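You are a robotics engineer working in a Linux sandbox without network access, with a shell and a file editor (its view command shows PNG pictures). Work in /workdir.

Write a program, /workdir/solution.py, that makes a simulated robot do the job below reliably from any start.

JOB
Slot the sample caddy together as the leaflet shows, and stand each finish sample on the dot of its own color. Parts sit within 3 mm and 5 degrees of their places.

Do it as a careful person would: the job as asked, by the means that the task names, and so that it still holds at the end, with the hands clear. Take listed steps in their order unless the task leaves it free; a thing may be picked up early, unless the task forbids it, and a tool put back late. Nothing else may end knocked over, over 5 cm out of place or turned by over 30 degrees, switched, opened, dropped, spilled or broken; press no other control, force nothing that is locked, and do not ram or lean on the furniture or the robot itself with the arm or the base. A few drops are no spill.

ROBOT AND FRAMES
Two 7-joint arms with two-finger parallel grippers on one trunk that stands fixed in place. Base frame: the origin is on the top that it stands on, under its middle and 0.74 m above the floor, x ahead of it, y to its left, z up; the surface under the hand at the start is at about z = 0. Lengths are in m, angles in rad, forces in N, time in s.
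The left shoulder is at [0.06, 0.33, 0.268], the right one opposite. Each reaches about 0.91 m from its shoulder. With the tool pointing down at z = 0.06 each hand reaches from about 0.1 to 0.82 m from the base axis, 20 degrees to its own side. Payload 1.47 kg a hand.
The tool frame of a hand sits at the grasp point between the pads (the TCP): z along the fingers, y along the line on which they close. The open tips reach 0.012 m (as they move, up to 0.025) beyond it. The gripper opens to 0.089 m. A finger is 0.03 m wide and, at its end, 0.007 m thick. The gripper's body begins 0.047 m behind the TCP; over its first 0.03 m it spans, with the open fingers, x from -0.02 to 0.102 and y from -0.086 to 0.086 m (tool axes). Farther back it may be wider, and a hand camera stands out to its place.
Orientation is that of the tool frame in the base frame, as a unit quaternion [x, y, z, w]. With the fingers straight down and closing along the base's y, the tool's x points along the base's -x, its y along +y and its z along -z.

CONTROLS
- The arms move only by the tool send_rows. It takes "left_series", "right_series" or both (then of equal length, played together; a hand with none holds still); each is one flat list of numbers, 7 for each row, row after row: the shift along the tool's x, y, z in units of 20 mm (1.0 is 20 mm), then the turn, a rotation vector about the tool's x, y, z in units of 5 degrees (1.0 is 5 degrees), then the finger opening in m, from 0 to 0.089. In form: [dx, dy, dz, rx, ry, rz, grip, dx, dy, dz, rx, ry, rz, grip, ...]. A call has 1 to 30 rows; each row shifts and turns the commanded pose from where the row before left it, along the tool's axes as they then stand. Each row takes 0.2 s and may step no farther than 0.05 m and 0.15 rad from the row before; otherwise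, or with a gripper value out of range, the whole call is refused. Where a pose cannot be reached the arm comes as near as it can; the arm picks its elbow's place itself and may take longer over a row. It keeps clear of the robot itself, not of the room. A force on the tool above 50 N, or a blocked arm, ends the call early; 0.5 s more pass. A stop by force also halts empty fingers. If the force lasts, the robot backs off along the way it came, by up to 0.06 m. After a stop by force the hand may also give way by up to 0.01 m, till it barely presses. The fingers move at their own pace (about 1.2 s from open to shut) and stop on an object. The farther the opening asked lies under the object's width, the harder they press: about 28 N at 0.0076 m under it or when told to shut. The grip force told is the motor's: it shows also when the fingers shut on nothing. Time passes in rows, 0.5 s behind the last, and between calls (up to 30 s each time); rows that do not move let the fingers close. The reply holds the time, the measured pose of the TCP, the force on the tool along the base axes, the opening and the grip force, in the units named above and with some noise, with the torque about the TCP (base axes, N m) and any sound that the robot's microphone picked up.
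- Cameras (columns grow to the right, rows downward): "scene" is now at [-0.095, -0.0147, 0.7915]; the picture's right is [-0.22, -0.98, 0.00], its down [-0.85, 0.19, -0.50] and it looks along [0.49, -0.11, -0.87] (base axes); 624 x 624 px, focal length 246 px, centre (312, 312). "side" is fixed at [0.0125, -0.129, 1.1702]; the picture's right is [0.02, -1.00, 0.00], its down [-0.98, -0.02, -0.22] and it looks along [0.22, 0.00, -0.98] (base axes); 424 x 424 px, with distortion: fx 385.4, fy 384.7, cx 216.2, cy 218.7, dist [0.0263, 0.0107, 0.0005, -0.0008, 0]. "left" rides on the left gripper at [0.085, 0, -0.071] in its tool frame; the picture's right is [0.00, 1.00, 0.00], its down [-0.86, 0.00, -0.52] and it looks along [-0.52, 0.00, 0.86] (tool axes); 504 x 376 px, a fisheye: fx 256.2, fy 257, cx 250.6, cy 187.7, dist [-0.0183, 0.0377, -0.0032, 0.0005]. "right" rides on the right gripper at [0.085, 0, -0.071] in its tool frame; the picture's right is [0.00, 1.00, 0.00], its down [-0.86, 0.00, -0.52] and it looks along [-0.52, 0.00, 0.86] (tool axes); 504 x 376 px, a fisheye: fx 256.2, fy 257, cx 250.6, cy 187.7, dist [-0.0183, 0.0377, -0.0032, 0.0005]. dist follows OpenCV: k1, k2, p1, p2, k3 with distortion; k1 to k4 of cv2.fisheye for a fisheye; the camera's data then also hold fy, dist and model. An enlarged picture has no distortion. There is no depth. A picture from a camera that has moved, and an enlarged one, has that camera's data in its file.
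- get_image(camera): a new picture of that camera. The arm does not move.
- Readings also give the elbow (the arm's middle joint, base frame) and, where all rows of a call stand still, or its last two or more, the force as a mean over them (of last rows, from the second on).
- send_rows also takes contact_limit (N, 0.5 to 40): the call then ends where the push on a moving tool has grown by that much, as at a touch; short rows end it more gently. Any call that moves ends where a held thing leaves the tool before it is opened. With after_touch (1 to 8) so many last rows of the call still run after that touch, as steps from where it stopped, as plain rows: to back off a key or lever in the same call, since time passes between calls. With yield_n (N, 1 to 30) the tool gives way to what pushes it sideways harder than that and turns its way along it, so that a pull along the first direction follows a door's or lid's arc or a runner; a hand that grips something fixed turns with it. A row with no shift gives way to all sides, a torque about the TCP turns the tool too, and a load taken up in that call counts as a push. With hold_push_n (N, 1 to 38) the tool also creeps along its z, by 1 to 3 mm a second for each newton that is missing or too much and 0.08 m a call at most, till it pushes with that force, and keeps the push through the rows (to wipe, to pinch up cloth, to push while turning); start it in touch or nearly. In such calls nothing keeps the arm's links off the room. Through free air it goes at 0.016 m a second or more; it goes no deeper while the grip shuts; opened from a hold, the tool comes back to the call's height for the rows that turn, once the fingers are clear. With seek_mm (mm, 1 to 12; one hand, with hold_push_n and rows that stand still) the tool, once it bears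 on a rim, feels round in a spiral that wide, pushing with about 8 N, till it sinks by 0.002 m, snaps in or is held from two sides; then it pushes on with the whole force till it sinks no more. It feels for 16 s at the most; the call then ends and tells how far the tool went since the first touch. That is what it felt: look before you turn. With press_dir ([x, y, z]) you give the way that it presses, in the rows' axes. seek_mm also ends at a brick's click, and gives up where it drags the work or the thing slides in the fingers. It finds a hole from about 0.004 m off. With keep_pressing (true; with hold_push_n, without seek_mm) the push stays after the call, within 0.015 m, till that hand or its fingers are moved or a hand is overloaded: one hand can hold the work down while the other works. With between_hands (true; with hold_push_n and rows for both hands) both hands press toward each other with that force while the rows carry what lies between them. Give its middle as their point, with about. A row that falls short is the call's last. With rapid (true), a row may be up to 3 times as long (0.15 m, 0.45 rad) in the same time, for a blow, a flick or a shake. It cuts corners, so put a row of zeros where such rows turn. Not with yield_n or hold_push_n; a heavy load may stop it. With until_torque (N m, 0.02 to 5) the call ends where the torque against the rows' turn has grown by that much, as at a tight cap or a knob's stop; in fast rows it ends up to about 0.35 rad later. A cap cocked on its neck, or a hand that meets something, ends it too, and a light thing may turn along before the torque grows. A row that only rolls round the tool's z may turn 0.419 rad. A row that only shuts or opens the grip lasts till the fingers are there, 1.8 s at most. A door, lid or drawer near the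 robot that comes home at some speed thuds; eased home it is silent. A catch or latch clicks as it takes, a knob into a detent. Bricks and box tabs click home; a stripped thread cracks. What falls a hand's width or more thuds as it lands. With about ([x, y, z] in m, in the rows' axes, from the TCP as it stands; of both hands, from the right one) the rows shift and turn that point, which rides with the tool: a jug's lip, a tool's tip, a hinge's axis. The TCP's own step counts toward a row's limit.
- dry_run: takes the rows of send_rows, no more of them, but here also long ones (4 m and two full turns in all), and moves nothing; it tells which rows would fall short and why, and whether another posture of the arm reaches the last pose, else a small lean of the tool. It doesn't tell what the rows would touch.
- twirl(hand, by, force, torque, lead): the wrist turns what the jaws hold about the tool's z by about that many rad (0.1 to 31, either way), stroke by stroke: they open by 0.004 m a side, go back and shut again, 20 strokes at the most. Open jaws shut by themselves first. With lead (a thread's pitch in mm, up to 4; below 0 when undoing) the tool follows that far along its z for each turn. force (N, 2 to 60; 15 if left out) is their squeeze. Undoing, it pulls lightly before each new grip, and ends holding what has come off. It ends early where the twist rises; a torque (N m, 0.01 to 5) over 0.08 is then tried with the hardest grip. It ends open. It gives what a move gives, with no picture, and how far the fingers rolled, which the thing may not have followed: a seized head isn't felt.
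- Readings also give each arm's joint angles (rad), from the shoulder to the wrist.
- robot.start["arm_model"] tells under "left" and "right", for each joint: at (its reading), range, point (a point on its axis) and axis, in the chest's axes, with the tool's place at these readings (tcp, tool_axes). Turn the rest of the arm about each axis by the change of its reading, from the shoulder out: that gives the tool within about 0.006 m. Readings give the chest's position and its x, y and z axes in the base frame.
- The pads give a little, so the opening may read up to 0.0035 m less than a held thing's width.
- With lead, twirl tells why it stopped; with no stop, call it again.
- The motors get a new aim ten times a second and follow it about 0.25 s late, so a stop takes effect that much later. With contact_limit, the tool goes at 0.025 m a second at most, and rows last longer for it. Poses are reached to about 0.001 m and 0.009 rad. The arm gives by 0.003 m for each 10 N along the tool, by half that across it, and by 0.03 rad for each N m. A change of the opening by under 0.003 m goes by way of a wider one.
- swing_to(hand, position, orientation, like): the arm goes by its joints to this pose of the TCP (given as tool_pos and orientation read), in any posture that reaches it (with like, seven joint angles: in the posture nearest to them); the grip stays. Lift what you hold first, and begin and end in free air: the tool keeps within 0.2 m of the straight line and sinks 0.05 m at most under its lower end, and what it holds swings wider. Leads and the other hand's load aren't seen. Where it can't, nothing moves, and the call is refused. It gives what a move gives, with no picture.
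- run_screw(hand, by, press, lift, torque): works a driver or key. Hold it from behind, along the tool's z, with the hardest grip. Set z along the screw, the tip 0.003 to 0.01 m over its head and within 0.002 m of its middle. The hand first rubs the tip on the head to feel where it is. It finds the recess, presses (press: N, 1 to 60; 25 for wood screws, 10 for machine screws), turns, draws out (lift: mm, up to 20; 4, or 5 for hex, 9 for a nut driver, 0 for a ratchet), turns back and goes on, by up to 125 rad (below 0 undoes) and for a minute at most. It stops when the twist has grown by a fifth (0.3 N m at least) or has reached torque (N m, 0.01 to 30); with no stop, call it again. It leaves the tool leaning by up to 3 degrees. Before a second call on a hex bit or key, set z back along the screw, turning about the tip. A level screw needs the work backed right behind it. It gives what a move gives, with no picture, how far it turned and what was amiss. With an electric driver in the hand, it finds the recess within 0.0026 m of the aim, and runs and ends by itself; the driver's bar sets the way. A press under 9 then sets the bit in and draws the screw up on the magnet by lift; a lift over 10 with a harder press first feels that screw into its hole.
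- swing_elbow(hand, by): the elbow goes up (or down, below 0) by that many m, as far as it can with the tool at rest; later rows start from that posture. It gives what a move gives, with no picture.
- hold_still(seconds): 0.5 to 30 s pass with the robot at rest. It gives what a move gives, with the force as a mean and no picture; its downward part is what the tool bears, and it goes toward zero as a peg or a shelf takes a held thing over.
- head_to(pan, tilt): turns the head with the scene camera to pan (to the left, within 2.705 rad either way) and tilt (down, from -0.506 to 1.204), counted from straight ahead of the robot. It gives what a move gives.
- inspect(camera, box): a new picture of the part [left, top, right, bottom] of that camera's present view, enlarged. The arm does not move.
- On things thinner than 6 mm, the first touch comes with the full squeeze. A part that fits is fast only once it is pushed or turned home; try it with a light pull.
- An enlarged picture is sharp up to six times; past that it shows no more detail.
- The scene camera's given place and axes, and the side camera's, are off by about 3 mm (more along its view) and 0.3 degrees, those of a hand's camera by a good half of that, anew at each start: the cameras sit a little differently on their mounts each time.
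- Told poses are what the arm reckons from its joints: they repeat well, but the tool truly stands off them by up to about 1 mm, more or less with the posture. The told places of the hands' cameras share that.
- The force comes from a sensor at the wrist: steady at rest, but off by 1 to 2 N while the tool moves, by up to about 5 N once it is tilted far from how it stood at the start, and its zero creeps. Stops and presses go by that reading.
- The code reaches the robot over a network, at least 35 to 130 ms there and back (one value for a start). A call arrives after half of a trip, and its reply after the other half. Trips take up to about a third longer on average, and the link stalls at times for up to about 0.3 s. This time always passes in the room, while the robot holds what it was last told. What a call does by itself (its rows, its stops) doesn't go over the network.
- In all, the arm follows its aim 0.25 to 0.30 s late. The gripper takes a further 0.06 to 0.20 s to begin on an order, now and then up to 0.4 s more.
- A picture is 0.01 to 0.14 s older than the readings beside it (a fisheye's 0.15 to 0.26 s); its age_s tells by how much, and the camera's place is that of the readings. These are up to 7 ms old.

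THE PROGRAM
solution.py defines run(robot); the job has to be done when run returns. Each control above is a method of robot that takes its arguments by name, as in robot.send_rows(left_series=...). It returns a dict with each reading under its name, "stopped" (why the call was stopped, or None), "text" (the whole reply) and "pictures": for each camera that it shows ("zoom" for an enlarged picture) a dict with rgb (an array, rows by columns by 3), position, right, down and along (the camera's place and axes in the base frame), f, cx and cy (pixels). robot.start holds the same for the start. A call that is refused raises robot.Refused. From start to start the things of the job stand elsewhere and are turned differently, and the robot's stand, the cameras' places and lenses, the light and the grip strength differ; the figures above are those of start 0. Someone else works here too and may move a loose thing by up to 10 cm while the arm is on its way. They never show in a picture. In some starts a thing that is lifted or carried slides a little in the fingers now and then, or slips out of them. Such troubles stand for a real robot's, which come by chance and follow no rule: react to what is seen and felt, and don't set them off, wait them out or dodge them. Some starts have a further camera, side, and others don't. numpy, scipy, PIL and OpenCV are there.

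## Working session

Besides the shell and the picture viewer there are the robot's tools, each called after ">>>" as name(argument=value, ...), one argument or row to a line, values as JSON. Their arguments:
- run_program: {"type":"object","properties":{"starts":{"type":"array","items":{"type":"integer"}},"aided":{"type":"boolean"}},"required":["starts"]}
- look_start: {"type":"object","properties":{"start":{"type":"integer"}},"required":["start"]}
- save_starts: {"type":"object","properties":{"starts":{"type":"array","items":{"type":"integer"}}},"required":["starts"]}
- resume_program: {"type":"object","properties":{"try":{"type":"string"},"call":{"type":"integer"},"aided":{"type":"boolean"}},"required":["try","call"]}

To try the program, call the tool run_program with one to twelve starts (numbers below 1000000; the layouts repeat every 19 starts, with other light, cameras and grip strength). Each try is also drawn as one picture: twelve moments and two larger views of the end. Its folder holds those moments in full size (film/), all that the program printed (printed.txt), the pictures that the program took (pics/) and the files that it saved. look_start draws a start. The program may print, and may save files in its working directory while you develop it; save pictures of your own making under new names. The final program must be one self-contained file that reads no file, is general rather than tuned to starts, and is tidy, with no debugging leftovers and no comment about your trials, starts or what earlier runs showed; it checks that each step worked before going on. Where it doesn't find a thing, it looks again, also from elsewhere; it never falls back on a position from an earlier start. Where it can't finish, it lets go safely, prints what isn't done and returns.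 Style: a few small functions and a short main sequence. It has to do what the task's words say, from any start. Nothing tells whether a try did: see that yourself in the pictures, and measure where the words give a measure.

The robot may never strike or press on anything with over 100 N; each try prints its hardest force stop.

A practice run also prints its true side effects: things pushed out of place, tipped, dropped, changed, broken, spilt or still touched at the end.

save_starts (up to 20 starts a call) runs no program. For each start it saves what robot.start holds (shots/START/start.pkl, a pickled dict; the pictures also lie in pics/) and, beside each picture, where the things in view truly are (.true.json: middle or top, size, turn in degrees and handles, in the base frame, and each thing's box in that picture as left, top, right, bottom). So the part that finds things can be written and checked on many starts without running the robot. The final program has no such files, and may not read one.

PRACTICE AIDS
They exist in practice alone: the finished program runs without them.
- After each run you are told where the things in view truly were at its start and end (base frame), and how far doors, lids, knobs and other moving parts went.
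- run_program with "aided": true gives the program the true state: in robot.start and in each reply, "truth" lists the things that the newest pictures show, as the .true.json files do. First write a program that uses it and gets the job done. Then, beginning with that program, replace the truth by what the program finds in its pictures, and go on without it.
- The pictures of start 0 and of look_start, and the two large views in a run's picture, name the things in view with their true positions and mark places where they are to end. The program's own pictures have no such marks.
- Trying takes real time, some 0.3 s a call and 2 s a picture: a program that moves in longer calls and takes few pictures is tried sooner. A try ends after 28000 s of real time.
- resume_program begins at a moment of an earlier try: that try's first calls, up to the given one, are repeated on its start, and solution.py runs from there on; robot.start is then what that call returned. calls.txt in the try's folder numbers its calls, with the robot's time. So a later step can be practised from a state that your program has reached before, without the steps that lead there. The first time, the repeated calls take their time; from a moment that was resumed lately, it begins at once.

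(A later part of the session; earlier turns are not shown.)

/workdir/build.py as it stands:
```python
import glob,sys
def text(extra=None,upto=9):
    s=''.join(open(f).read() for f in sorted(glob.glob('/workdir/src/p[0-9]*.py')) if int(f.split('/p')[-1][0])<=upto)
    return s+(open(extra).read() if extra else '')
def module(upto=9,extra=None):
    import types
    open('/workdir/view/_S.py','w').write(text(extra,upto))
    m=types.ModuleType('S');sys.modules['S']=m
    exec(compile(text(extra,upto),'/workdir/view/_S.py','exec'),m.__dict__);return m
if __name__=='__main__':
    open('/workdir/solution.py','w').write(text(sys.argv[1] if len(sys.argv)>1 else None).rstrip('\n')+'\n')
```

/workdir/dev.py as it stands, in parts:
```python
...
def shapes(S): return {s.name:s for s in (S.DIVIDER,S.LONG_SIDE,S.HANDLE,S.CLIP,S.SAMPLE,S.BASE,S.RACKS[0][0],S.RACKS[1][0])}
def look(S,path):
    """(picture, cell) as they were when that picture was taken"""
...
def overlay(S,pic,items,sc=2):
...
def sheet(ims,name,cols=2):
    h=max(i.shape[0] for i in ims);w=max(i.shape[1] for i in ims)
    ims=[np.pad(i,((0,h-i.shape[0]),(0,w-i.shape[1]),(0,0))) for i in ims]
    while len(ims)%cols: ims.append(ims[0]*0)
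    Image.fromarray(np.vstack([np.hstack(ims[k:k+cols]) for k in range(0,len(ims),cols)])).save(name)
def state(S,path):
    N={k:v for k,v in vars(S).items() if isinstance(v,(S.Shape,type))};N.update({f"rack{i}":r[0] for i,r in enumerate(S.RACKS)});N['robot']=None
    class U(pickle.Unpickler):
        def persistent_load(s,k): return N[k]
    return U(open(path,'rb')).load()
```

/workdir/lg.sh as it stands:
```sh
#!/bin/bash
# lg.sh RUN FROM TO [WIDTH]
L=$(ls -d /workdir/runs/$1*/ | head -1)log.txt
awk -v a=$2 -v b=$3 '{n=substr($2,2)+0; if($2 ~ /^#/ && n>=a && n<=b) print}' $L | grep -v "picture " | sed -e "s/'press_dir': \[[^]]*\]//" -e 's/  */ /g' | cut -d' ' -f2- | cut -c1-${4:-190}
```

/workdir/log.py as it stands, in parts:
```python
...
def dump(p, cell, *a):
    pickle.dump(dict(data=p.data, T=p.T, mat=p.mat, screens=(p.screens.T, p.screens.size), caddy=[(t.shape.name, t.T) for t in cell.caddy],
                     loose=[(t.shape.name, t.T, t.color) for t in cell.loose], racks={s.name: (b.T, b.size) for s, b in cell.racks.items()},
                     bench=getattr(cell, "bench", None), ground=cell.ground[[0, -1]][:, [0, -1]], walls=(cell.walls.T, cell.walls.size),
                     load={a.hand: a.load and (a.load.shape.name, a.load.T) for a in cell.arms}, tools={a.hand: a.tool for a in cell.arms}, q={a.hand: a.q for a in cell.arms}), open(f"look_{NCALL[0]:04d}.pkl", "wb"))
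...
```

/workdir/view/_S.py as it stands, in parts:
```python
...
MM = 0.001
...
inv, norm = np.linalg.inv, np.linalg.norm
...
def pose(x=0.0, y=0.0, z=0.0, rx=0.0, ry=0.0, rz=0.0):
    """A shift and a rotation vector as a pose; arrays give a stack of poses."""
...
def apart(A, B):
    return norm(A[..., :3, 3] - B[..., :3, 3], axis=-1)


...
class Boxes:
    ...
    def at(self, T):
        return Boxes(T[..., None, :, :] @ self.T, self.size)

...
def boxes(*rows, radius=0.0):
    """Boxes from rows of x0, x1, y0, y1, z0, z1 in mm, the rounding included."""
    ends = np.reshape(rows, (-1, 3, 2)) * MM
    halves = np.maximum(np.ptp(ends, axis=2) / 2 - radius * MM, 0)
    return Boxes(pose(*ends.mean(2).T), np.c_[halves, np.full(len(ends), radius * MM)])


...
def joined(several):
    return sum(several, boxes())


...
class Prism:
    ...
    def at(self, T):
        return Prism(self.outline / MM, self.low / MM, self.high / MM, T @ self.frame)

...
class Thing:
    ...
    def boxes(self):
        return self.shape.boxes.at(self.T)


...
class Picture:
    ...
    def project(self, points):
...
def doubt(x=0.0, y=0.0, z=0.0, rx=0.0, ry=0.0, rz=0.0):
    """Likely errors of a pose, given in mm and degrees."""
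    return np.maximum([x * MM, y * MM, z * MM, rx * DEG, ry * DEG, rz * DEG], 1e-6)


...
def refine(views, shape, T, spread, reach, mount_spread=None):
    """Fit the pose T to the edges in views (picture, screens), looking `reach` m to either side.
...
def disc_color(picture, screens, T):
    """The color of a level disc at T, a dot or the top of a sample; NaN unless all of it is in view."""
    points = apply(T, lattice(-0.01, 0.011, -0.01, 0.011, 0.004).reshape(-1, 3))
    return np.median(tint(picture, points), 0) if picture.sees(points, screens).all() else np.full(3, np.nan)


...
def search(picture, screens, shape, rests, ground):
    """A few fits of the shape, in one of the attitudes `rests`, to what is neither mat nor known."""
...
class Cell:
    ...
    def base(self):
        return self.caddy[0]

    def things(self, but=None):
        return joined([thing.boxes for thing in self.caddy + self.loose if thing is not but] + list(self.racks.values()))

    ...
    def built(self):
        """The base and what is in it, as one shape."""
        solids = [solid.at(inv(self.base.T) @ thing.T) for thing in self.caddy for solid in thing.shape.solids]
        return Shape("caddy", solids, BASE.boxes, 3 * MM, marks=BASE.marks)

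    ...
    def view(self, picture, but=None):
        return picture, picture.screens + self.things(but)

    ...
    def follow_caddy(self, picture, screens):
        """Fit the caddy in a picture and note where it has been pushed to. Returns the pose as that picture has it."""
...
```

```bash
cd /workdir && ./lg.sh 019_start64 355 425 200 | grep -v "swing_to\|next_move" | tail -62; grep -A24 "prepare" runs/019_start64/log.txt | grep "sample\|dot"
```

```text
#356 refine track finish sample [382.02 112.13 170.68 -0.22 -0.94 174.29] share 0.95 shown 0.83 close 0.77 moved [-0. -0.25 1.2 -0.32 -0. -0.03]
#356 refine measure_held finish sample [381.96 112.09 169.49 -0.24 -0.79 174.33] share 0.73 shown 0.93 close 0.66 moved [ 0.06 -0.2 0.02 -0.22 0.01 0.02]
#356 refine track caddy [354.25 113.28 20.42 0.21 -0.04 -5.97] share 0.86 shown 0.93 close 0.74 moved [ 0.32 -0.9 0.42 0.21 -0.03 -0.07]
#356 locate caddy [354.25 113.27 20.41 0.21 -0.04 -5.96] share 0.86 shown 0.93 close 0.74 moved [ 0.32 -0.9 0.41 0.21 -0.03 -0.06]
#356 line_up tool off home [ -0. -0.89 -149.55 0.12 -0.21 -0.25] lag [ 0.13 0.18 0.04 0.11 -0.19 -0.17]
#357 send_rows left 575.2 [381.8 110.3 173.5] F [0.0, 0.4, -0.5] gap 0.0448 26.9 {'contact_limit': 6} 
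#360 refine track finish sample [382.41 110.91 87.11 -0.21 -0.77 174.34] share 0.72 shown 0.79 close 0.58 moved [-0. -0.23 1.03 -0.24 -0. 0.03]
#360 locate finish sample [382.41 110.92 87.13 -0.21 -0.77 174.34] share 0.72 shown 0.79 close 0.59 moved [-0. -0.23 1.05 -0.24 -0. 0.03]
#360 refine measure_held finish sample [382.36 110.89 86.1 -0.25 -0.75 174.35] share 0.66 shown 0.91 close 0.58 moved [ 0.05 -0.19 0.02 -0.23 0.02 0.04]
#360 refine track caddy [353.94 113. 20.36 0.09 0.04 -6.02] share 0.84 shown 0.89 close 0.72 moved [-0.28 -0.3 0.36 0.09 0.04 -0.05]
#360 locate caddy [353.94 113. 20.37 0.1 0.03 -6.01] share 0.84 shown 0.89 close 0.72 moved [-0.28 -0.31 0.37 0.1 0.03 -0.04]
#360 line_up tool off home [ 0.76 0.13 -66.14 0.25 -0.13 -0.32] lag [ 0.58 0.09 -0.04 0.12 -0.21 -0.25]
#361 send_rows left 580.9 [382. 110.2 107. ] F [0.5, 0.0, 0.8] gap 0.0448 27.0 {'contact_limit': 8} stopped in row 4 (left hand): touch 
#361 lower True off [ 0.76 0.05 -0.66]
#362 send_rows left 582.1 [382. 110.4 107. ] F [0.5, -0.1, 0.2] gap 0.0516 0.0 
#363 send_rows left 583.2 [381.1 110.7 194. ] F [0.4, -0.2, 0.6] gap 0.0516 0.1 
#363 put done
#366 refine track caddy [354.13 113.35 20.36 0.15 0.01 -5.99] share 0.81 shown 0.92 close 0.72 moved [0.15 0.37 0.36 0.15 0.01 0.03]
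#366 locate caddy [354.14 113.35 20.37 0.14 0. -5.99] share 0.81 shown 0.92 close 0.72 moved [0.16 0.36 0.37 0.14 0.01 0.03]
#366 refine track finish sample [382.25 111.02 20.36 0.01 -0.22 174.22] share 0.46 shown 0.51 close 0.56 moved [-0.7 -0.61 -0. -0. 0. 0.22]
#366 locate finish sample [384.43 111.22 24.36 0.01 -0.22 174.02] share 0.70 shown 0.59 close 0.65 moved [-2.85 -1.05 -2. 0. -0. 0.01]
#366 is_seated False
#366 plan finish sample at [384.43 111.22 24.36 174.02] arm left grip [-0. 0. 87. 0. 0. 0.] q [ 0.67 -0.28 -0.07 2.24 -0.02 1.18 0.51] cost 26 [-0.26 -0.62 -0.86]
#368 send_rows left 589.2 [384.9 111.3 256.7] F [0.0, 0.3, 0.4] gap 0.0548 0.0 
#370 refine track finish sample [383.97 111.1 24.36 0. -0.27 174.65] share 0.46 shown 0.64 close 0.57 moved [ 0.45 0.16 -0. -0.03 0. 0.63]
#370 locate finish sample [378.13 110.29 24.38 0.02 -0.05 175.19] share 0.57 shown 0.79 close 0.53 moved [ 6.17 1.58 0.02 0.11 -0.01 1.17]
#370 search corner clip [544.64 200.15 0. -0. 0. 22.55] share 0.58 shown 0.50
#370 take FAILED the finish sample is not where it was
#373 search corner clip [552.01 166.96 0. 0. -0. -1.18] share 0.57 shown 0.93
#381 search finish sample [ 714.89 -442.41 -0. 0. -0. -0.01] share 0.41 shown 0.99
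#381 search corner clip [551.54 66.52 -0. 0. 0. -1.56] share 0.67 shown 0.56
#385 search finish sample [-44.79 263.07 0. 0. 0. 0. ] share 0.52 shown 0.52
#400 search corner clip [ 0.61 781.2 -0. -0. 0. 30.25] share 0.50 shown 0.84
#404 search corner clip [551.29 116.84 -0. -0. -0. -0.74] share 0.68 shown 0.84
#413 search corner clip [554.17 204.61 -0. -0. -0. 85.95] share 0.46 shown 0.93
#423 search corner clip [550.71 75.98 -0. -0. 0. 2.13] share 0.72 shown 0.58
finish sample [548.29 295.11  -0.03] [-0.26 -0.62 -0.86]
finish sample [ 58.84 202.18  -0.02] [ 0.15 -0.01 -0.17]
finish sample [115.46 458.53   0.03] [-0.5  -0.64 -0.74]
finish sample [ 73.96 -76.83   0.01] [0.6  0.43 0.26]
finish sample [507.53 490.99   0.03] [ 0.38  0.02 -0.64]
finish sample [ 406.78 -274.22   -0.18] [ 0.11 -0.6  -0.81]
dot [ 0.16 -0.   -0.16]
dot [-0.08 -0.48 -0.78]
dot [-0.46 -0.62 -0.74]
dot [0.61 0.45 0.28]
dot [ 0.56  0.23 -0.49]
dot [ 0.31 -0.41 -0.64]
```

```bash
cd /workdir && cat > t_col.py <<'EOF'
import build,sys,glob,pickle
from dev import *
S=build.module()
out={}
for run in sorted(sum((glob.glob(f'runs/{a}*') for a in sys.argv[1:]),[])):
    st=sorted(glob.glob(run+'/state_00*'))
    if not st: continue
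    c0,places=state(S,st[0])
    sm=[t for t in c0.loose if t.shape is S.SAMPLE]
    names=['grey','brown','black','white','yellow','red'];lab={}
    pl=places[11:]
    ch=np.array([[t.color-p.color for t in sm] for p in pl]);ch-=0.7*ch.mean(-1,keepdims=True)
    idx=S.linear_sum_assignment((ch**2).sum(-1))[1]
    rows={n:[] for n in names}
    for f in sorted(glob.glob(run+'/look_*.pkl')):
        p,c=look(S,f)
        if not p.fisheye: continue
        for n,i in zip(names,idx):
            t=sm[i];now=[u for u in c.loose if u.shape is S.SAMPLE and S.apart(u.T,t.T)<0.005]
            if not now and int(f[-8:-4])>40: continue
            col=S.disc_color(p,p.screens+c.things(now[0] if now else None),t.T@S.pose(z=0.08))
            if np.isfinite(col).all():
                uv=p.project(t.T[:3,3]+[0,0,0.08]);rows[n].append([*col,np.linalg.norm(uv-p.size/2),np.linalg.norm(p.eye-t.T[:3,3]),int(f[-8:-4])])
    print(run[-2:],' | '.join(f"{n[:2]} first {sm[i].color.mean():.2f} dot {pp.color.mean():.2f} "+(" ".join(f'{v:.2f}' for v in np.percentile(np.array(rows[n])[:,:3].mean(1),[0,50,100])) if rows[n] else '') for n,i,pp in zip(names,idx,pl) if n in('grey','white','black')))
    out[run]=rows
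pickle.dump(out,open('/tmp/col.pkl','wb'))
EOF
python3 t_col.py 018 019
```

```text
45 gr first -0.01 dot -0.00 -0.24 -0.05 0.17 | bl first -0.60 dot -0.58 -0.66 -0.56 -0.01 | wh first 0.44 dot 0.46 0.25 0.44 0.57
51 gr first -0.18 dot 0.08 -0.19 -0.17 -0.06 | bl first -0.70 dot -0.62 -0.77 -0.70 -0.69 | wh first 0.26 dot 0.56 0.20 0.24 0.38
52 gr first -0.07 dot 0.04 -0.30 -0.13 0.05 | bl first -0.59 dot -0.64 -0.75 -0.65 -0.36 | wh first 0.41 dot 0.50 -0.74 0.41 0.48
56 gr first -0.18 dot -0.00 -0.26 -0.19 -0.05 | bl first -0.68 dot -0.61 -0.80 -0.62 -0.38 | wh first 0.15 dot 0.44 0.12 0.26 0.39
57 gr first -0.07 dot 0.02 -0.28 -0.17 -0.08 | bl first -0.77 dot -0.67 -0.95 -0.75 -0.40 | wh first 0.22 dot 0.49 0.21 0.34 0.41
58 gr first 0.11 dot 0.03 -0.34 -0.09 0.10 | bl first -0.80 dot -0.66 -0.88 -0.72 -0.65 | wh first 0.40 dot 0.49 0.11 0.32 0.40
60 gr first -0.01 dot -0.00 -0.42 -0.06 0.16 | bl first -0.66 dot -0.61 -0.76 -0.59 -0.32 | wh first 0.42 dot 0.44 -0.07 0.33 0.42
61 gr first -0.16 dot -0.01 -0.26 -0.15 -0.07 | bl first -0.76 dot -0.60 -0.81 -0.52 -0.34 | wh first 0.38 dot 0.45 0.22 0.35 0.44
62 gr first -0.16 dot 0.02 -0.28 -0.22 -0.06 | bl first -0.66 dot -0.60 -0.77 -0.64 -0.42 | wh first 0.24 dot 0.46 0.02 0.32 0.45
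64 gr first -0.01 dot -0.00 -0.21 -0.04 0.13 | bl first -0.63 dot -0.61 -0.86 -0.52 0.07 | wh first 0.43 dot 0.45 0.32 0.48 0.54
66 gr first -0.19 dot 0.00 -0.40 -0.19 -0.11 | bl first -0.79 dot -0.64 -0.82 -0.66 -0.36 | wh first 0.24 dot 0.43 0.12 0.31 0.41
67 gr first -0.26 dot 0.05 -0.39 -0.20 -0.16 | bl first -0.64 dot -0.58 -0.66 -0.55 -0.20 | wh first 0.31 dot 0.51 0.17 0.35 0.45
68 gr first -0.10 dot -0.00 -0.39 -0.17 -0.05 | bl first -0.77 dot -0.64 -0.91 -0.59 -0.42 | wh first 0.35 dot 0.41 -0.22 0.29 0.38
69 gr first -0.23 dot -0.01 -0.26 -0.14 0.05 | bl first -0.61 dot -0.59 -0.75 -0.63 -0.14 | wh first 0.36 dot 0.45 0.06 0.32 0.43
70 gr first -0.18 dot 0.05 -0.35 -0.14 0.16 | bl first -0.69 dot -0.63 -0.77 -0.69 -0.25 | wh first 0.37 dot 0.49 0.22 0.35 0.37
71 gr first -0.11 dot 0.07 -0.44 -0.11 0.02 | bl first -0.73 dot -0.64 -0.84 -0.71 -0.28 | wh first 0.22 dot 0.52 0.08 0.34 0.38
```

```bash
cd /workdir && ./lg.sh 019_start62 112 160 200 | grep -v "swing_to\|next_move" | head -64
```

```text
#114 refine track caddy [353.4 15.24 19.84 0.17 -0.01 -6.26] share 0.95 shown 0.94 close 0.86 moved [-0.81 0.4 -0.16 0.17 0. 0.06]
#114 refine track short divider [357.32 47.19 20.77 0.17 -0.23 -6.19] share 0.92 shown 0.87 close 0.82 moved [ 0.42 0.18 0.84 0.02 -0.22 0.06]
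#114 is_seated True
#114 ===== 3 short divider
#114 plan short divider at [386.13 317.85 16. -6.14] arm left grip [-0. 0. 45. 0. 0. 0.] q [ 0.03 -0.49 0. 2.51 0. 1.12 -0.07] cost 7 None
#117 send_rows left 193.7 [375.3 218. 225.2] F [-0.3, -0.5, 0.1] gap 0.0235 0.1 
#119 refine track short divider [385.09 317.32 15.8 0.15 -0.11 173.82] share 0.94 shown 0.73 close 0.83 moved [ 0.98 0.64 -0.2 -0.07 -0.1 -0.04]
#120 send_rows left 197.0 [385.8 318.3 224.8] F [0.1, -0.2, 0.2] gap 0.0235 0.1 
#121 send_rows left 202.3 [384. 317.2 105. ] F [0.0, -0.2, 0.5] gap 0.0235 0.1 {'contact_limit': 6} 
#123 refine track short divider [385.12 317.25 15.91 0.17 -0.06 173.72] share 0.90 shown 0.84 close 0.79 moved [-0.03 0.07 0.11 0.03 -0.01 -0.09]
#124 send_rows left 206.0 [385.1 317.3 60.7] F [0.6, -0.6, 0.5] gap 0.0235 0.1 {'contact_limit': 6} 
#125 send_rows left 207.4 [385.2 317.3 60.8] F [0.1, -0.4, 0.4] gap 0.0059 27.9 
#126 send_rows left 209.2 [384.7 317.4 225.2] F [0.1, -0.2, -0.2] gap 0.0059 27.9 
#130 refine track short divider [364.25 110.7 180.83 0.25 0.14 173.36] share 0.96 shown 0.60 close 0.86 moved [ 0.01 0.42 0.86 0.06 -0.06 -0.17]
#130 refine measure_held short divider [364.14 110.78 180. 0.13 0. 173.39] share 0.92 shown 0.87 close 0.77 moved [ 0.12 0.36 0.04 -0.03 0.02 -0.14]
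#130 refine track caddy [353.1 13.89 20.15 -0.11 -0.04 -6.2 ] share 0.97 shown 0.94 close 0.86 moved [-0.15 -1.38 0.15 -0.11 -0.04 0.06]
#130 line_up tool off home [ 0.63 -0.66 -160.08 -0.09 -0.11 0.37] lag [ 0.13 -0.14 -0.01 -0.23 -0.09 0.16]
#131 send_rows left 219.2 [363.6 109.9 80.7] F [-0.3, -0.5, 0.1] gap 0.0059 27.7 {'contact_limit': 6} 
#134 refine track short divider [363.79 109.89 36.31 -0.07 0.52 173.88] share 0.78 shown 0.60 close 0.59 moved [-0.13 0.61 0.65 0.29 0.17 -0.17]
#134 locate short divider [361.52 110.51 40.48 0.69 -0.11 173.85] share 0.84 shown 0.58 close 0.72 moved [ 2.2 0.23 4.82 -0.1 -0.35 -0.2 ]
#134 SLID (FAILED-like) short divider [ 2.2 0. 4.82 0. -0.35 0. ]
#134 refine measure_held short divider [361.56 110.51 40.47 0.69 -0.16 173.86] share 0.83 shown 0.80 close 0.55 moved [-0.05 0.22 -0.01 -0.14 -0.01 -0.19]
#134 refine track caddy [353.09 13.53 20.34 -0.14 0.07 -6.24] share 0.98 shown 0.68 close 0.84 moved [ 0.02 -0.35 0.34 -0.15 0.06 -0.05]
#134 line_up tool off home [ -1.82 -0.51 -20.63 0.06 -0.4 -0.2 ] lag [-0.03 -0.22 0.02 -0.09 -0.11 -0.21]
#135 send_rows left 223.3 [364.4 109.4 73.8] F [-0.8, 0.0, 1.7] gap 0.0059 27.1 {'contact_limit': 8} stopped in row 2 (left hand): touch 
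#136 send_rows left 224.5 [364.5 109.2 73.4] F [-0.9, 0.3, 0.6] gap 0.0059 27.1 {'contact_limit': 12} stopped in row 1 (left hand): touch 
#137 send_rows left 228.4 [363.9 108.8 64.5] F [0.0, 0.0, 0.2] gap 0.0059 27.6 {'hold_push_n': 10, 'seek_mm': 3, } stopped in row 1 (left hand): it sank and bears again, or is held from two sides; the
#138 send_rows left 229.5 [363.9 108.7 64.5] F [-0.6, -0.1, 0.2] gap 0.0059 27.3 {'contact_limit': 12} stopped in row 1 (left hand): touch 
#138 lower False off [-1.59 -0.48 4.32]
#139 send_rows left 230.3 [364.3 108.9 76.6] F [-0.5, 0.1, -0.2] gap 0.0059 27.5 
#142 refine track short divider [362.96 109.37 34.99 0.91 -0.36 173.77] share 0.85 shown 0.57 close 0.74 moved [-0.57 0.29 -1.21 -0.07 -0.28 -0.19]
#142 locate short divider [362.36 109.52 37.09 0.8 -0.42 173.72] share 0.84 shown 0.57 close 0.70 moved [ 0.05 0.21 0.89 -0.11 -0.2 -0.24]
#142 refine measure_held short divider [362.46 109.48 36.19 0.51 -0.42 173.75] share 0.82 shown 0.79 close 0.55 moved [-0.07 0.24 -0.01 -0.12 -0.01 -0.21]
#142 refine track caddy [353.35 13.62 20.31 -0.15 0.07 -6.34] share 0.97 shown 0.67 close 0.85 moved [ 0.26 0.11 0.31 -0.15 0.06 -0.1 ]
#142 line_up tool off home [ -1.44 0.6 -16.26 0.28 -0.3 -0.17] lag [ 0.38 -0.24 -0.22 0. 0. -0.11]
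#143 send_rows left 234.2 [364.8 109.1 73.4] F [-0.8, 0.1, 0.9] gap 0.0059 27.2 {'contact_limit': 8} stopped in row 2 (left hand): touch 
#144 send_rows left 235.2 [365. 109.1 73.5] F [-2.4, 0.4, 1.6] gap 0.0059 27.6 {'contact_limit': 12} stopped in row 1 (left hand): touch 
#145 send_rows left 239.2 [363.1 109.8 64.7] F [0.1, -0.9, 0.9] gap 0.0059 27.9 {'hold_push_n': 10, 'seek_mm': 3, } stopped in row 1 (left hand): it sank and bears again, or is held from two sides; th
#146 send_rows left 240.3 [363.1 109.8 64.7] F [-0.3, 0.0, 1.2] gap 0.0059 27.5 {'contact_limit': 12} stopped in row 1 (left hand): touch 
#146 lower False off [-2.81 0.54 4.56]
#147 send_rows left 241.1 [363.1 109.8 75.7] F [-0.5, -0.8, -0.1] gap 0.0059 27.5 
#150 refine track short divider [361.29 109.61 34.73 0.56 0.56 173.75] share 0.88 shown 0.58 close 0.76 moved [-0.17 0.28 -1.02 -0.22 -0.25 -0.08]
#150 locate short divider [361.13 109.66 36.5 0.72 0.56 173.73] share 0.88 shown 0.58 close 0.71 moved [-0.01 0.26 0.75 -0.22 -0.36 -0.1 ]
#150 refine measure_held short divider [361.22 109.55 35.73 0.22 0.64 173.78] share 0.85 shown 0.81 close 0.56 moved [-0.1 0.36 -0.02 -0.18 -0.03 -0.05]
#150 refine track caddy [352.94 13.62 20.36 -0.14 0.09 -6.31] share 0.97 shown 0.66 close 0.83 moved [-0.41 -0.04 0.36 -0.14 0.09 0.03]
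#150 line_up tool off home [ -2.04 0.05 -15.6 -0.35 -0.13 -0.19] lag [ 0.21 0.07 0.35 -0. -0. -0. ]
#151 send_rows left 245.0 [364.6 109.2 73.2] F [-0.3, -0.2, 1.5] gap 0.0059 27.3 {'contact_limit': 8} stopped in row 2 (left hand): touch 
#152 send_rows left 246.1 [364.5 109.2 73. ] F [-0.8, -0.2, 1.3] gap 0.0059 27.6 {'contact_limit': 12} stopped in row 1 (left hand): touch 
#153 send_rows left 249.8 [363.7 109.4 64.6] F [-0.5, -0.7, 1.1] gap 0.0059 27.4 {'hold_push_n': 10, 'seek_mm': 3, } stopped in row 1 (left hand): it sank and bears again, or is held from two sides; t
#154 send_rows left 250.9 [363.6 109.2 64.6] F [-0.3, -0.4, 1.3] gap 0.0059 27.8 {'contact_limit': 12} stopped in row 1 (left hand): touch 
#154 lower False off [-1.83 -0.22 4.39]
#155 send_rows left 251.7 [364. 109.3 75.8] F [0.2, -0.2, -0.2] gap 0.0059 27.9 
#156 send_rows left 253.3 [363.2 109.9 219.8] F [0.3, -0.3, -0.7] gap 0.0059 27.4 
#156 put FAILED the short divider does not go in
#160 refine track short divider [364.35 109. 179.15 0.41 -0.1 173.63] share 0.87 shown 0.58 close 0.78 moved [-0.47 0.37 -1.07 0.04 -0.19 -0.18]
#160 locate short divider [365.21 108.84 178.02 1.31 -0.07 173.64] share 0.92 shown 0.58 close 0.81 moved [-1.34 0.44 -2.2 0.09 -0.78 -0.16]
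#160 refine measure_held short divider [363.93 109.22 180.21 0.11 -0.38 173.61] share 0.80 shown 0.77 close 0.56 moved [-0.02 0.2 -0.01 -0.16 -0. -0.2 ]
#160 refine track caddy [353.3 14.38 20.03 -0.05 -0.07 -6.18] share 0.96 shown 0.94 close 0.86 moved [ 0.27 0.79 0.03 -0.05 -0.07 0.13]
#160 line_up tool off home [ 1.71 1.93 -160.54 0.11 -0.18 0.22] lag [ 0.2 0.21 -0.52 -0.09 -0.11 -0.12]
```

```bash
cd /workdir && ./lg.sh 019_start61 156 200 200 | grep -v "swing_to\|next_move" | head -70
```

```text
#156 refine track long side [333.02 -75.16 6.26 0. 0.02 174.04] share 0.92 shown 0.84 close 0.87 moved [-0.02 -0.01 0.14 0.06 0.05 0.02]
#157 send_rows left 265.8 [396.8 -82.2 53. ] F [-0.1, -0.1, -0.1] gap 0.024 0.1 {'contact_limit': 6} 
#158 send_rows left 267.2 [396.9 -82.2 53.1] F [-0.1, -0.3, -0.1] gap 0.006 27.3 
#159 send_rows left 269.0 [396.4 -82.3 217.4] F [0.0, 0.0, -0.9] gap 0.006 27.3 
#164 refine track long side [407.52 110.03 170.03 0.44 1.12 -95.97] share 0.61 shown 0.68 close 0.50 moved [-0.77 0. -0.32 -0.16 1.02 0.01]
#164 locate long side [407.5 111.28 167.54 2.81 3.35 -95.99] share 0.96 shown 0.69 close 0.91 moved [-2.02 -0.13 -2.81 -0.22 3.91 -0.04]
#164 SLID (FAILED-like) long side [-2.02 0. -2.81 0. 3.91 0. ]
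#164 refine measure_held long side [407.66 111.27 167.54 2.94 3.2 -95.97] share 0.96 shown 0.60 close 0.88 moved [-0. 0.03 -0. -0.05 0. -0.02]
#164 refine track caddy [353.1 113.95 19.66 -0.14 0.18 -6. ] share 0.87 shown 0.76 close 0.81 moved [-0.25 -0.69 -0.34 -0.15 0.17 -0.11]
#164 locate caddy [353.11 113.94 19.65 -0.14 0.18 -6.01] share 0.87 shown 0.76 close 0.81 moved [-0.25 -0.69 -0.35 -0.15 0.17 -0.11]
#164 line_up tool off home [ -10.92 -0.3 -151.9 0.2 3.94 0.01] lag [ 0.11 -0.04 -0.06 0.32 -0.12 0.11]
#165 send_rows left 281.4 [414.6 173.5 120.5] F [-0.1, -0.5, -0.5] gap 0.006 27.1 {'contact_limit': 6} 
#168 refine track long side [407.23 108.52 75.56 -0.14 0.48 -95.94] share 0.94 shown 0.69 close 0.89 moved [-0.01 -0.1 0.16 -0.26 0.02 -0.02]
#168 refine measure_held long side [407.48 108.47 75.4 0.09 0.2 -95.93] share 0.90 shown 0.57 close 0.79 moved [ 0.01 0.16 0. 0.06 0.01 -0.01]
#168 refine track caddy [352.89 113.84 20.08 -0.05 0.1 -5.93] share 0.92 shown 0.63 close 0.83 moved [-0.2 -0.13 0.08 -0.06 0.1 0.08]
#168 line_up tool off home [ -3.57 0.21 -55.48 -0.1 0.21 0.01] lag [ 0.06 -0.01 -0.19 -0.08 0.3 -0.05]
#169 send_rows left 286.1 [414.3 172.9 66.1] F [0.1, -0.3, -0.2] gap 0.006 27.8 {'contact_limit': 8} stopped in row 3 (left hand): touch 
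#169 lower True off [-0.02 -0.46 0.9 ]
#170 send_rows left 287.1 [414.2 173. 66. ] F [0.0, -0.4, -0.3] gap 0.0127 0.0 
#171 send_rows left 288.8 [414. 173.5 196.3] F [0.1, -0.2, -0.1] gap 0.0127 0.2 
#171 put done
#174 refine track caddy [352.6 113.91 19.87 0.03 -0.09 -6.03] share 0.86 shown 0.83 close 0.80 moved [-0.29 0.04 -0.13 0.03 -0.09 -0.1 ]
#174 locate caddy [352.57 113.9 19.85 0.02 -0.1 -6.02] share 0.86 shown 0.82 close 0.81 moved [-0.33 0.03 -0.15 0.03 -0.1 -0.1 ]
#174 refine track long side [406.62 107.95 20.59 -0.43 0.37 -95.97] share 0.92 shown 0.88 close 0.86 moved [ 0.26 -0.65 0.63 -0.59 -0.09 0.06]
#174 is_seated True
#174 ===== 5 long side
#174 plan long side at [ 328.81 -119.83 6. -5.98] arm left grip [-74.57 0. 55.66 0. -25. 0. ] q [ 1.17 -0.06 0.14 2.19 -0.51 0.91 -1.64] cost 11 None
#177 send_rows left 298.0 [265. -12.3 225.3] F [-0.2, -0.3, 0.2] gap 0.024 0.2 
#179 refine track long side [ 328.64 -120.63 6.01 -0.05 0.01 -6.01] share 0.90 shown 0.70 close 0.84 moved [-0.09 -0.82 0.01 -0.05 0. -0.03]
#179 search finish sample [490.82 231.35 -0. 0. 0. -0.01] share 0.42 shown 0.62
#179 search corner clip [526.8 275.05 -0. 0. 0. 83.29] share 0.43 shown 0.62
#180 send_rows left 301.1 [ 254.2 -112.1 224.9] F [-0.5, -0.4, 0.3] gap 0.024 0.2 
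#181 send_rows left 306.4 [ 254.2 -112.6 106.8] F [-0.2, -0.6, 0.3] gap 0.024 0.0 {'contact_limit': 6} 
#183 refine track long side [ 328.51 -120.52 6.2 -0.05 0.04 -6.03] share 0.91 shown 0.83 close 0.84 moved [-0.14 0.1 0.19 0. 0.03 -0.02]
#184 send_rows left 310.1 [ 254.4 -112.9 62. ] F [-0.2, -0.6, 0.3] gap 0.024 0.0 {'contact_limit': 6} 
#185 send_rows left 311.5 [ 254.3 -112.8 61.8] F [0.0, -0.5, 0.2] gap 0.006 27.4 
#186 send_rows left 313.3 [ 253.7 -112.1 225.6] F [-0.5, -0.1, -0.4] gap 0.006 27.5 
#191 refine track long side [299.12 118.44 171.18 -0.1 -0.22 83.7 ] share 0.65 shown 0.68 close 0.51 moved [-1.74 -0.46 0.85 -0.08 0.08 -0.28]
#191 locate long side [298.22 116.64 164.35 -3.19 3.73 83.92] share 0.93 shown 0.66 close 0.90 moved [-3.65 0.26 -5.97 0.24 4.64 -0.01]
#191 SLID (FAILED-like) long side [-3.65 0. -5.97 0. 4.64 0. ]
#191 refine measure_held long side [298.77 116.56 164.35 -3.41 3.52 83.72] share 0.90 shown 0.78 close 0.85 moved [-0.02 -0.29 -0. -0.03 -0. -0.21]
#191 refine track caddy [353.23 114.14 20.41 -0.07 -0.07 -6.03] share 0.91 shown 0.86 close 0.85 moved [ 0.59 0.29 0.41 -0.07 -0.07 -0.01]
#191 line_up tool off home [ -74.15 0.05 -129.57 0.18 4.39 0.12] lag [ 0.3 -0.35 0.14 0.13 -0.18 -0.07]
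#192 send_rows left 323.6 [290.1 45.1 131.6] F [0.0, -0.2, -0.3] gap 0.006 27.4 {'contact_limit': 6} 
#195 refine track long side [298.3 120.69 76.71 -0.04 0.1 83.98] share 0.92 shown 0.70 close 0.89 moved [-0.16 0.27 -0.03 0.32 0.08 -0.01]
#195 refine measure_held long side [298.92 120.78 76.75 -0.23 -0.19 83.76] share 0.86 shown 0.85 close 0.80 moved [-0.01 -0.33 0. 0.02 0.01 -0.23]
#195 refine track caddy [353. 114.33 20.72 -0.04 -0. -6.01] share 0.86 shown 0.84 close 0.80 moved [-0.25 0.17 0.72 -0.04 -0.01 0.03]
#195 locate caddy [353. 114.33 20.72 -0.04 -0. -6. ] share 0.86 shown 0.84 close 0.80 moved [-0.25 0.17 0.72 -0.04 -0. 0.03]
#195 line_up tool off home [-27.42 0.32 -47.87 0.3 0.09 0.02] lag [ 0.03 0.54 0.57 0.26 0.05 -0.02]
#196 send_rows left 328.7 [290.1 44.7 75.7] F [-0.2, 0.0, 1.2] gap 0.006 26.8 {'contact_limit': 8} stopped in row 3 (left hand): touch 
#196 lower True off [-0.23 -0.1 -0.63]
#197 send_rows left 329.7 [290.1 44.7 75.6] F [-0.1, -0.4, 0.2] gap 0.0127 0.0 
#198 send_rows left 331.4 [289.9 44.7 200.1] F [-0.1, -0.2, 0.0] gap 0.0127 0.0 
#198 put done
```

```bash
cd /workdir && cat > t6.py <<'EOF'
import build,sys,glob
from dev import *
S=build.module();MM=S.MM
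run='runs/019_start62'
p,c=look(S,f'{run}/look_0133.pkl');z,_=look(S,f'{run}/look_0134.pkl')
T=c.d['tools']['left']@c.d['load']['left'][1]
ims=[]
for TT in (S.refine([(p,p.screens),(z,z.screens)],S.DIVIDER,T,S.doubt(1.5,0.5,1.5,0.4,1.5,0.4),0.002).T,T@S.pose(0.0022,0,0.0048)):
    ims+=[overlay(S,p,[(S.DIVIDER,TT,p.screens)],2),overlay(S,z,[(S.DIVIDER,TT,z.screens)],2)[250:1002,150:1100]]
sheet(ims,'view/a.png')
print(z.size,z.data['f'])
EOF
python3 t6.py
```

```text
[624 624] 1290.5
```

View /workdir/view/a.png

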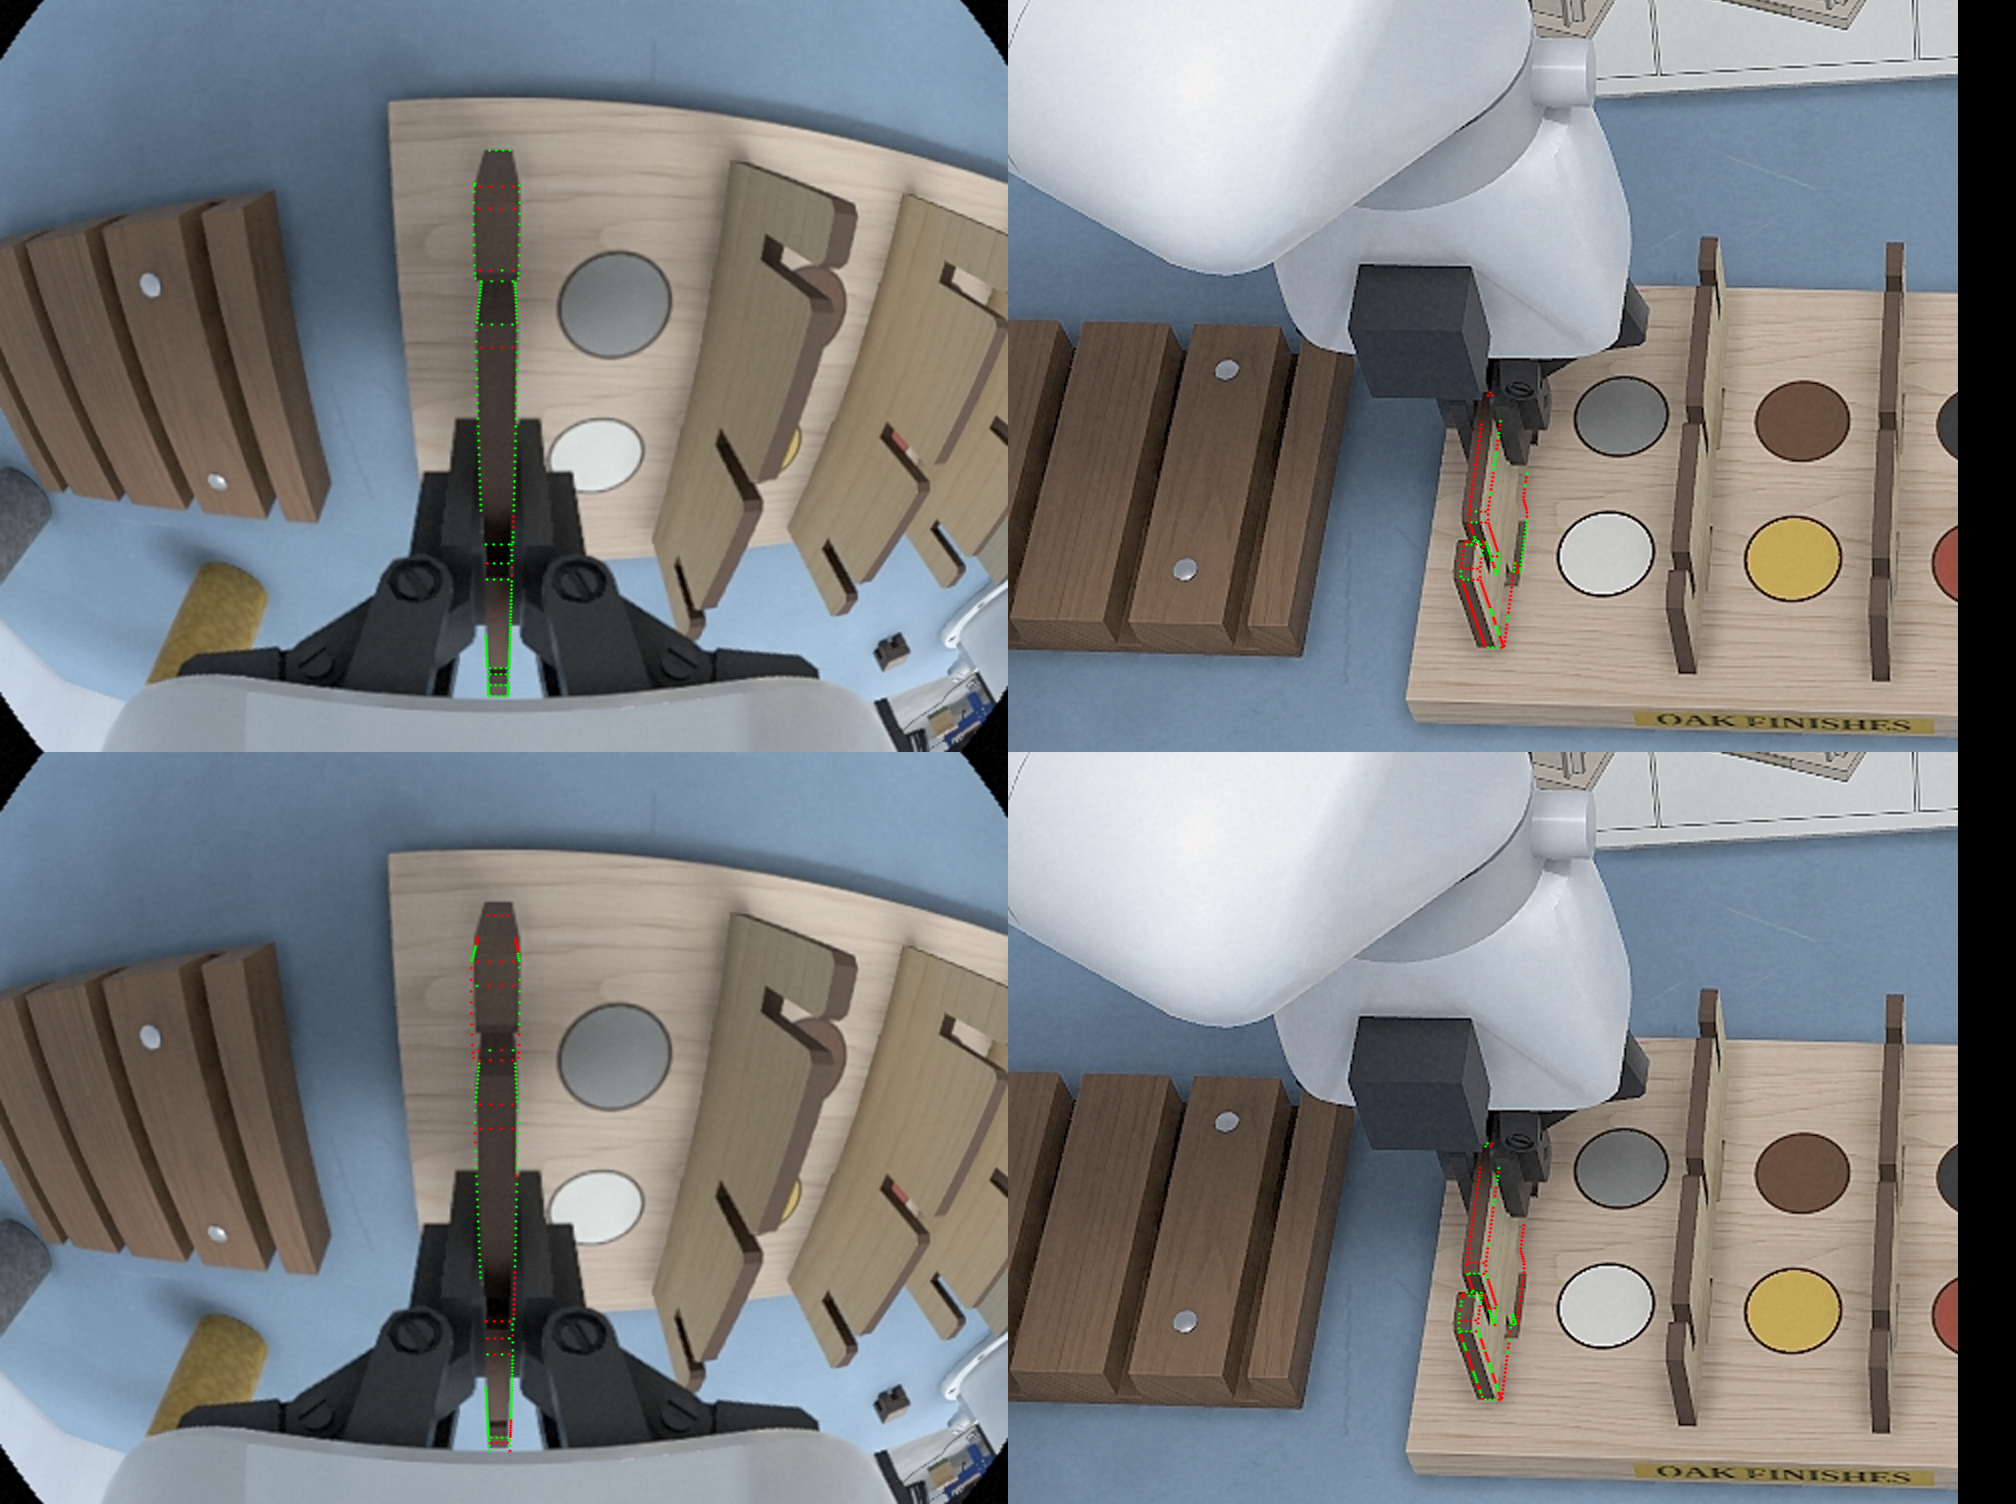

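```bash
cd /workdir && grep -h "calibrate" runs/019_start62/log.txt | cut -c1-200; cat > t_reg.py <<'EOF'
import build,sys,glob,re
from dev import *
S=build.module();MM=S.MM
np.set_printoptions(precision=1,floatmode='fixed',sign=' ')
for run in sorted(sum((glob.glob(f'runs/{a}*') for a in sys.argv[1:]),[])):
    L=open(run+'/log.txt').read().split('\n');rows={'left':[],'right':[]}
    for l in L:
        if ' plan ' in l: hand='left' if 'arm left' in l else 'right'
        if m:=re.search(r'#(\d+) line_up tool off',l):
            n=int(m.group(1));p,c=look(S,f'{run}/look_{n-1:04d}.pkl');z,_=look(S,f'{run}/look_{n:04d}.pkl')
            name,held=c.d['load'][hand];load=shapes(S)[name].boxes.at(c.d['tools'][hand]@held)
            T=c.follow_caddy(p,load);shape=c.built()
            f=S.refine([(z,z.screens+load+S.joined(t.boxes for t in c.loose))],shape,T,S.doubt(),0.005,S.doubt(2,2,1,0.05,0.05,0.1))
            if f.mount is not None:
                d=(z.T@f.mount@S.inv(z.T)@T-T)[:3,3]@z.T[:3,:3]*1e3
                rows[hand].append([*d[:2],f.share*10,f.shown*10])
    print(run[-2:],*[f"{h} n {len(r)} mean {np.mean(r,0)} max {np.abs(r).max(0)[:2]} min {np.min(r,0)[2:]}" for h,r in rows.items() if r],flush=True)
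EOF
(python3 t_reg.py 019_start6[0-5] > /tmp/a.txt & python3 t_reg.py 019_start6[6-9] 019_start7 > /tmp/b.txt; wait; cat /tmp/a.txt /tmp/b.txt)
```

```text
5 #17   refine calibrate base [353.12  13.78  20.     0.    -0.    -6.16] share 1.00 shown 1.00 close 0.97 moved [ 0.39  1.22 -0.    0.   -0.    0.  ]
5 #17 calibrate left base [353.12  13.78  20.     0.    -0.    -6.16] mount [0.8  1.15 0.62 0.15 0.05 0.02]
6 #32   refine calibrate base [353.21  15.74  20.     0.     0.    -6.18] share 1.00 shown 1.00 close 0.96 moved [ 0.43  0.   -0.    0.    0.    0.05]
6 #32 calibrate right base [353.21  15.74  20.     0.     0.    -6.18] mount [-0.28  1.36 -2.09  0.04  0.04  0.01]
26 #39   refine calibrate_scene base [353.21  15.74  20.     0.     0.    -6.18] share 0.98 shown 1.00 close 0.95 moved [ 0. -0. -0.  0.  0.  0.]
26 #39 calibrate_scene [-3.05  1.43 -5.16  0.26  0.06  0.44]
60 left n 30 mean [-1.1 -1.4  8.9  6.9] max [ 1.5  2.0] min [ 7.8  4.2] right n 4 mean [ 0.1 -0.0  8.8  7.3] max [ 0.5  0.3] min [ 8.4  4.2]
61 left n 22 mean [ 0.2  0.3  8.5  6.4] max [ 0.6  0.9] min [ 6.7  3.6] right n 4 mean [ 0.3 -0.0  8.0  5.6] max [ 0.4  0.3] min [ 7.3  3.1]
62 left n 32 mean [ 2.2 -0.1  8.6  7.6] max [ 2.9  0.8] min [ 8.1  5.2] right n 16 mean [ 0.6 -0.6  8.4  7.8] max [ 1.9  2.2] min [ 7.7  4.5]
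63
64 left n 24 mean [ 1.1 -0.0  8.4  7.4] max [ 1.5  0.9] min [ 7.4  5.3] right n 2 mean [ 0.0 -0.2  8.3  7.0] max [ 0.0  0.5] min [ 8.2  5.2]
65
66 left n 34 mean [ 0.4 -0.2  8.1  6.4] max [ 1.0  0.9] min [ 6.6  2.8]
67 left n 14 mean [ 0.9 -0.5  8.7  8.2] max [ 1.2  0.9] min [ 8.5  6.6] right n 20 mean [ 0.0 -0.0  8.7  8.2] max [ 0.7  0.4] min [ 8.2  6.7]
68 left n 32 mean [ 0.6 -1.0  8.3  7.7] max [ 1.1  2.3] min [ 7.1  4.9] right n 2 mean [ 0.0  0.5  7.5  8.6] max [ 0.1  0.7] min [ 7.5  8.2]
69 left n 22 mean [-0.3 -0.2  8.2  7.5] max [ 0.8  0.9] min [ 7.6  5.0] right n 12 mean [-0.1  0.3  8.2  6.5] max [ 0.5  0.5] min [ 7.4  4.8]
70 left n 6 mean [ 0.5 -0.5  8.1  7.2] max [ 0.7  0.8] min [ 7.7  6.3] right n 28 mean [ 0.0 -0.2  8.8  7.8] max [ 1.1  0.8] min [ 7.8  5.2]
71 left n 6 mean [ 0.5 -0.5  7.6  4.9] max [ 0.9  0.7] min [ 6.9  3.0] right n 28 mean [-0.0 -0.1  8.4  5.7] max [ 0.6  0.6] min [ 7.3  2.8]
```

```bash
cd /workdir && cat > t6.py <<'EOF'
import build,sys,glob
from dev import *
S=build.module();MM=S.MM
ims=[]
for run,n in (('runs/019_start64',366),('runs/019_start61',396)):
    p,c=look(S,f'{run}/look_{n-1:04d}.pkl');z,_=look(S,f'{run}/look_{n:04d}.pkl')
    t=c.loose[-1];seat=S.inv(c.base.T)@t.T;T=c.follow_caddy(p,S.boxes())@seat
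    for q,sc in ((p,4),(z,3)):
        u,v=(q.project(T[:3,3]+[0,0,0.07])*sc).astype(int)
        for items in ([],[(S.SAMPLE,T,c.view(q,but=t)[1])]):
            ims.append(overlay(S,q,items,sc)[max(v-250,0):v+250,max(u-250,0):u+250])
sheet(ims,'view/a.png',4)
EOF
python3 t6.py
```

```text
(no output)
```

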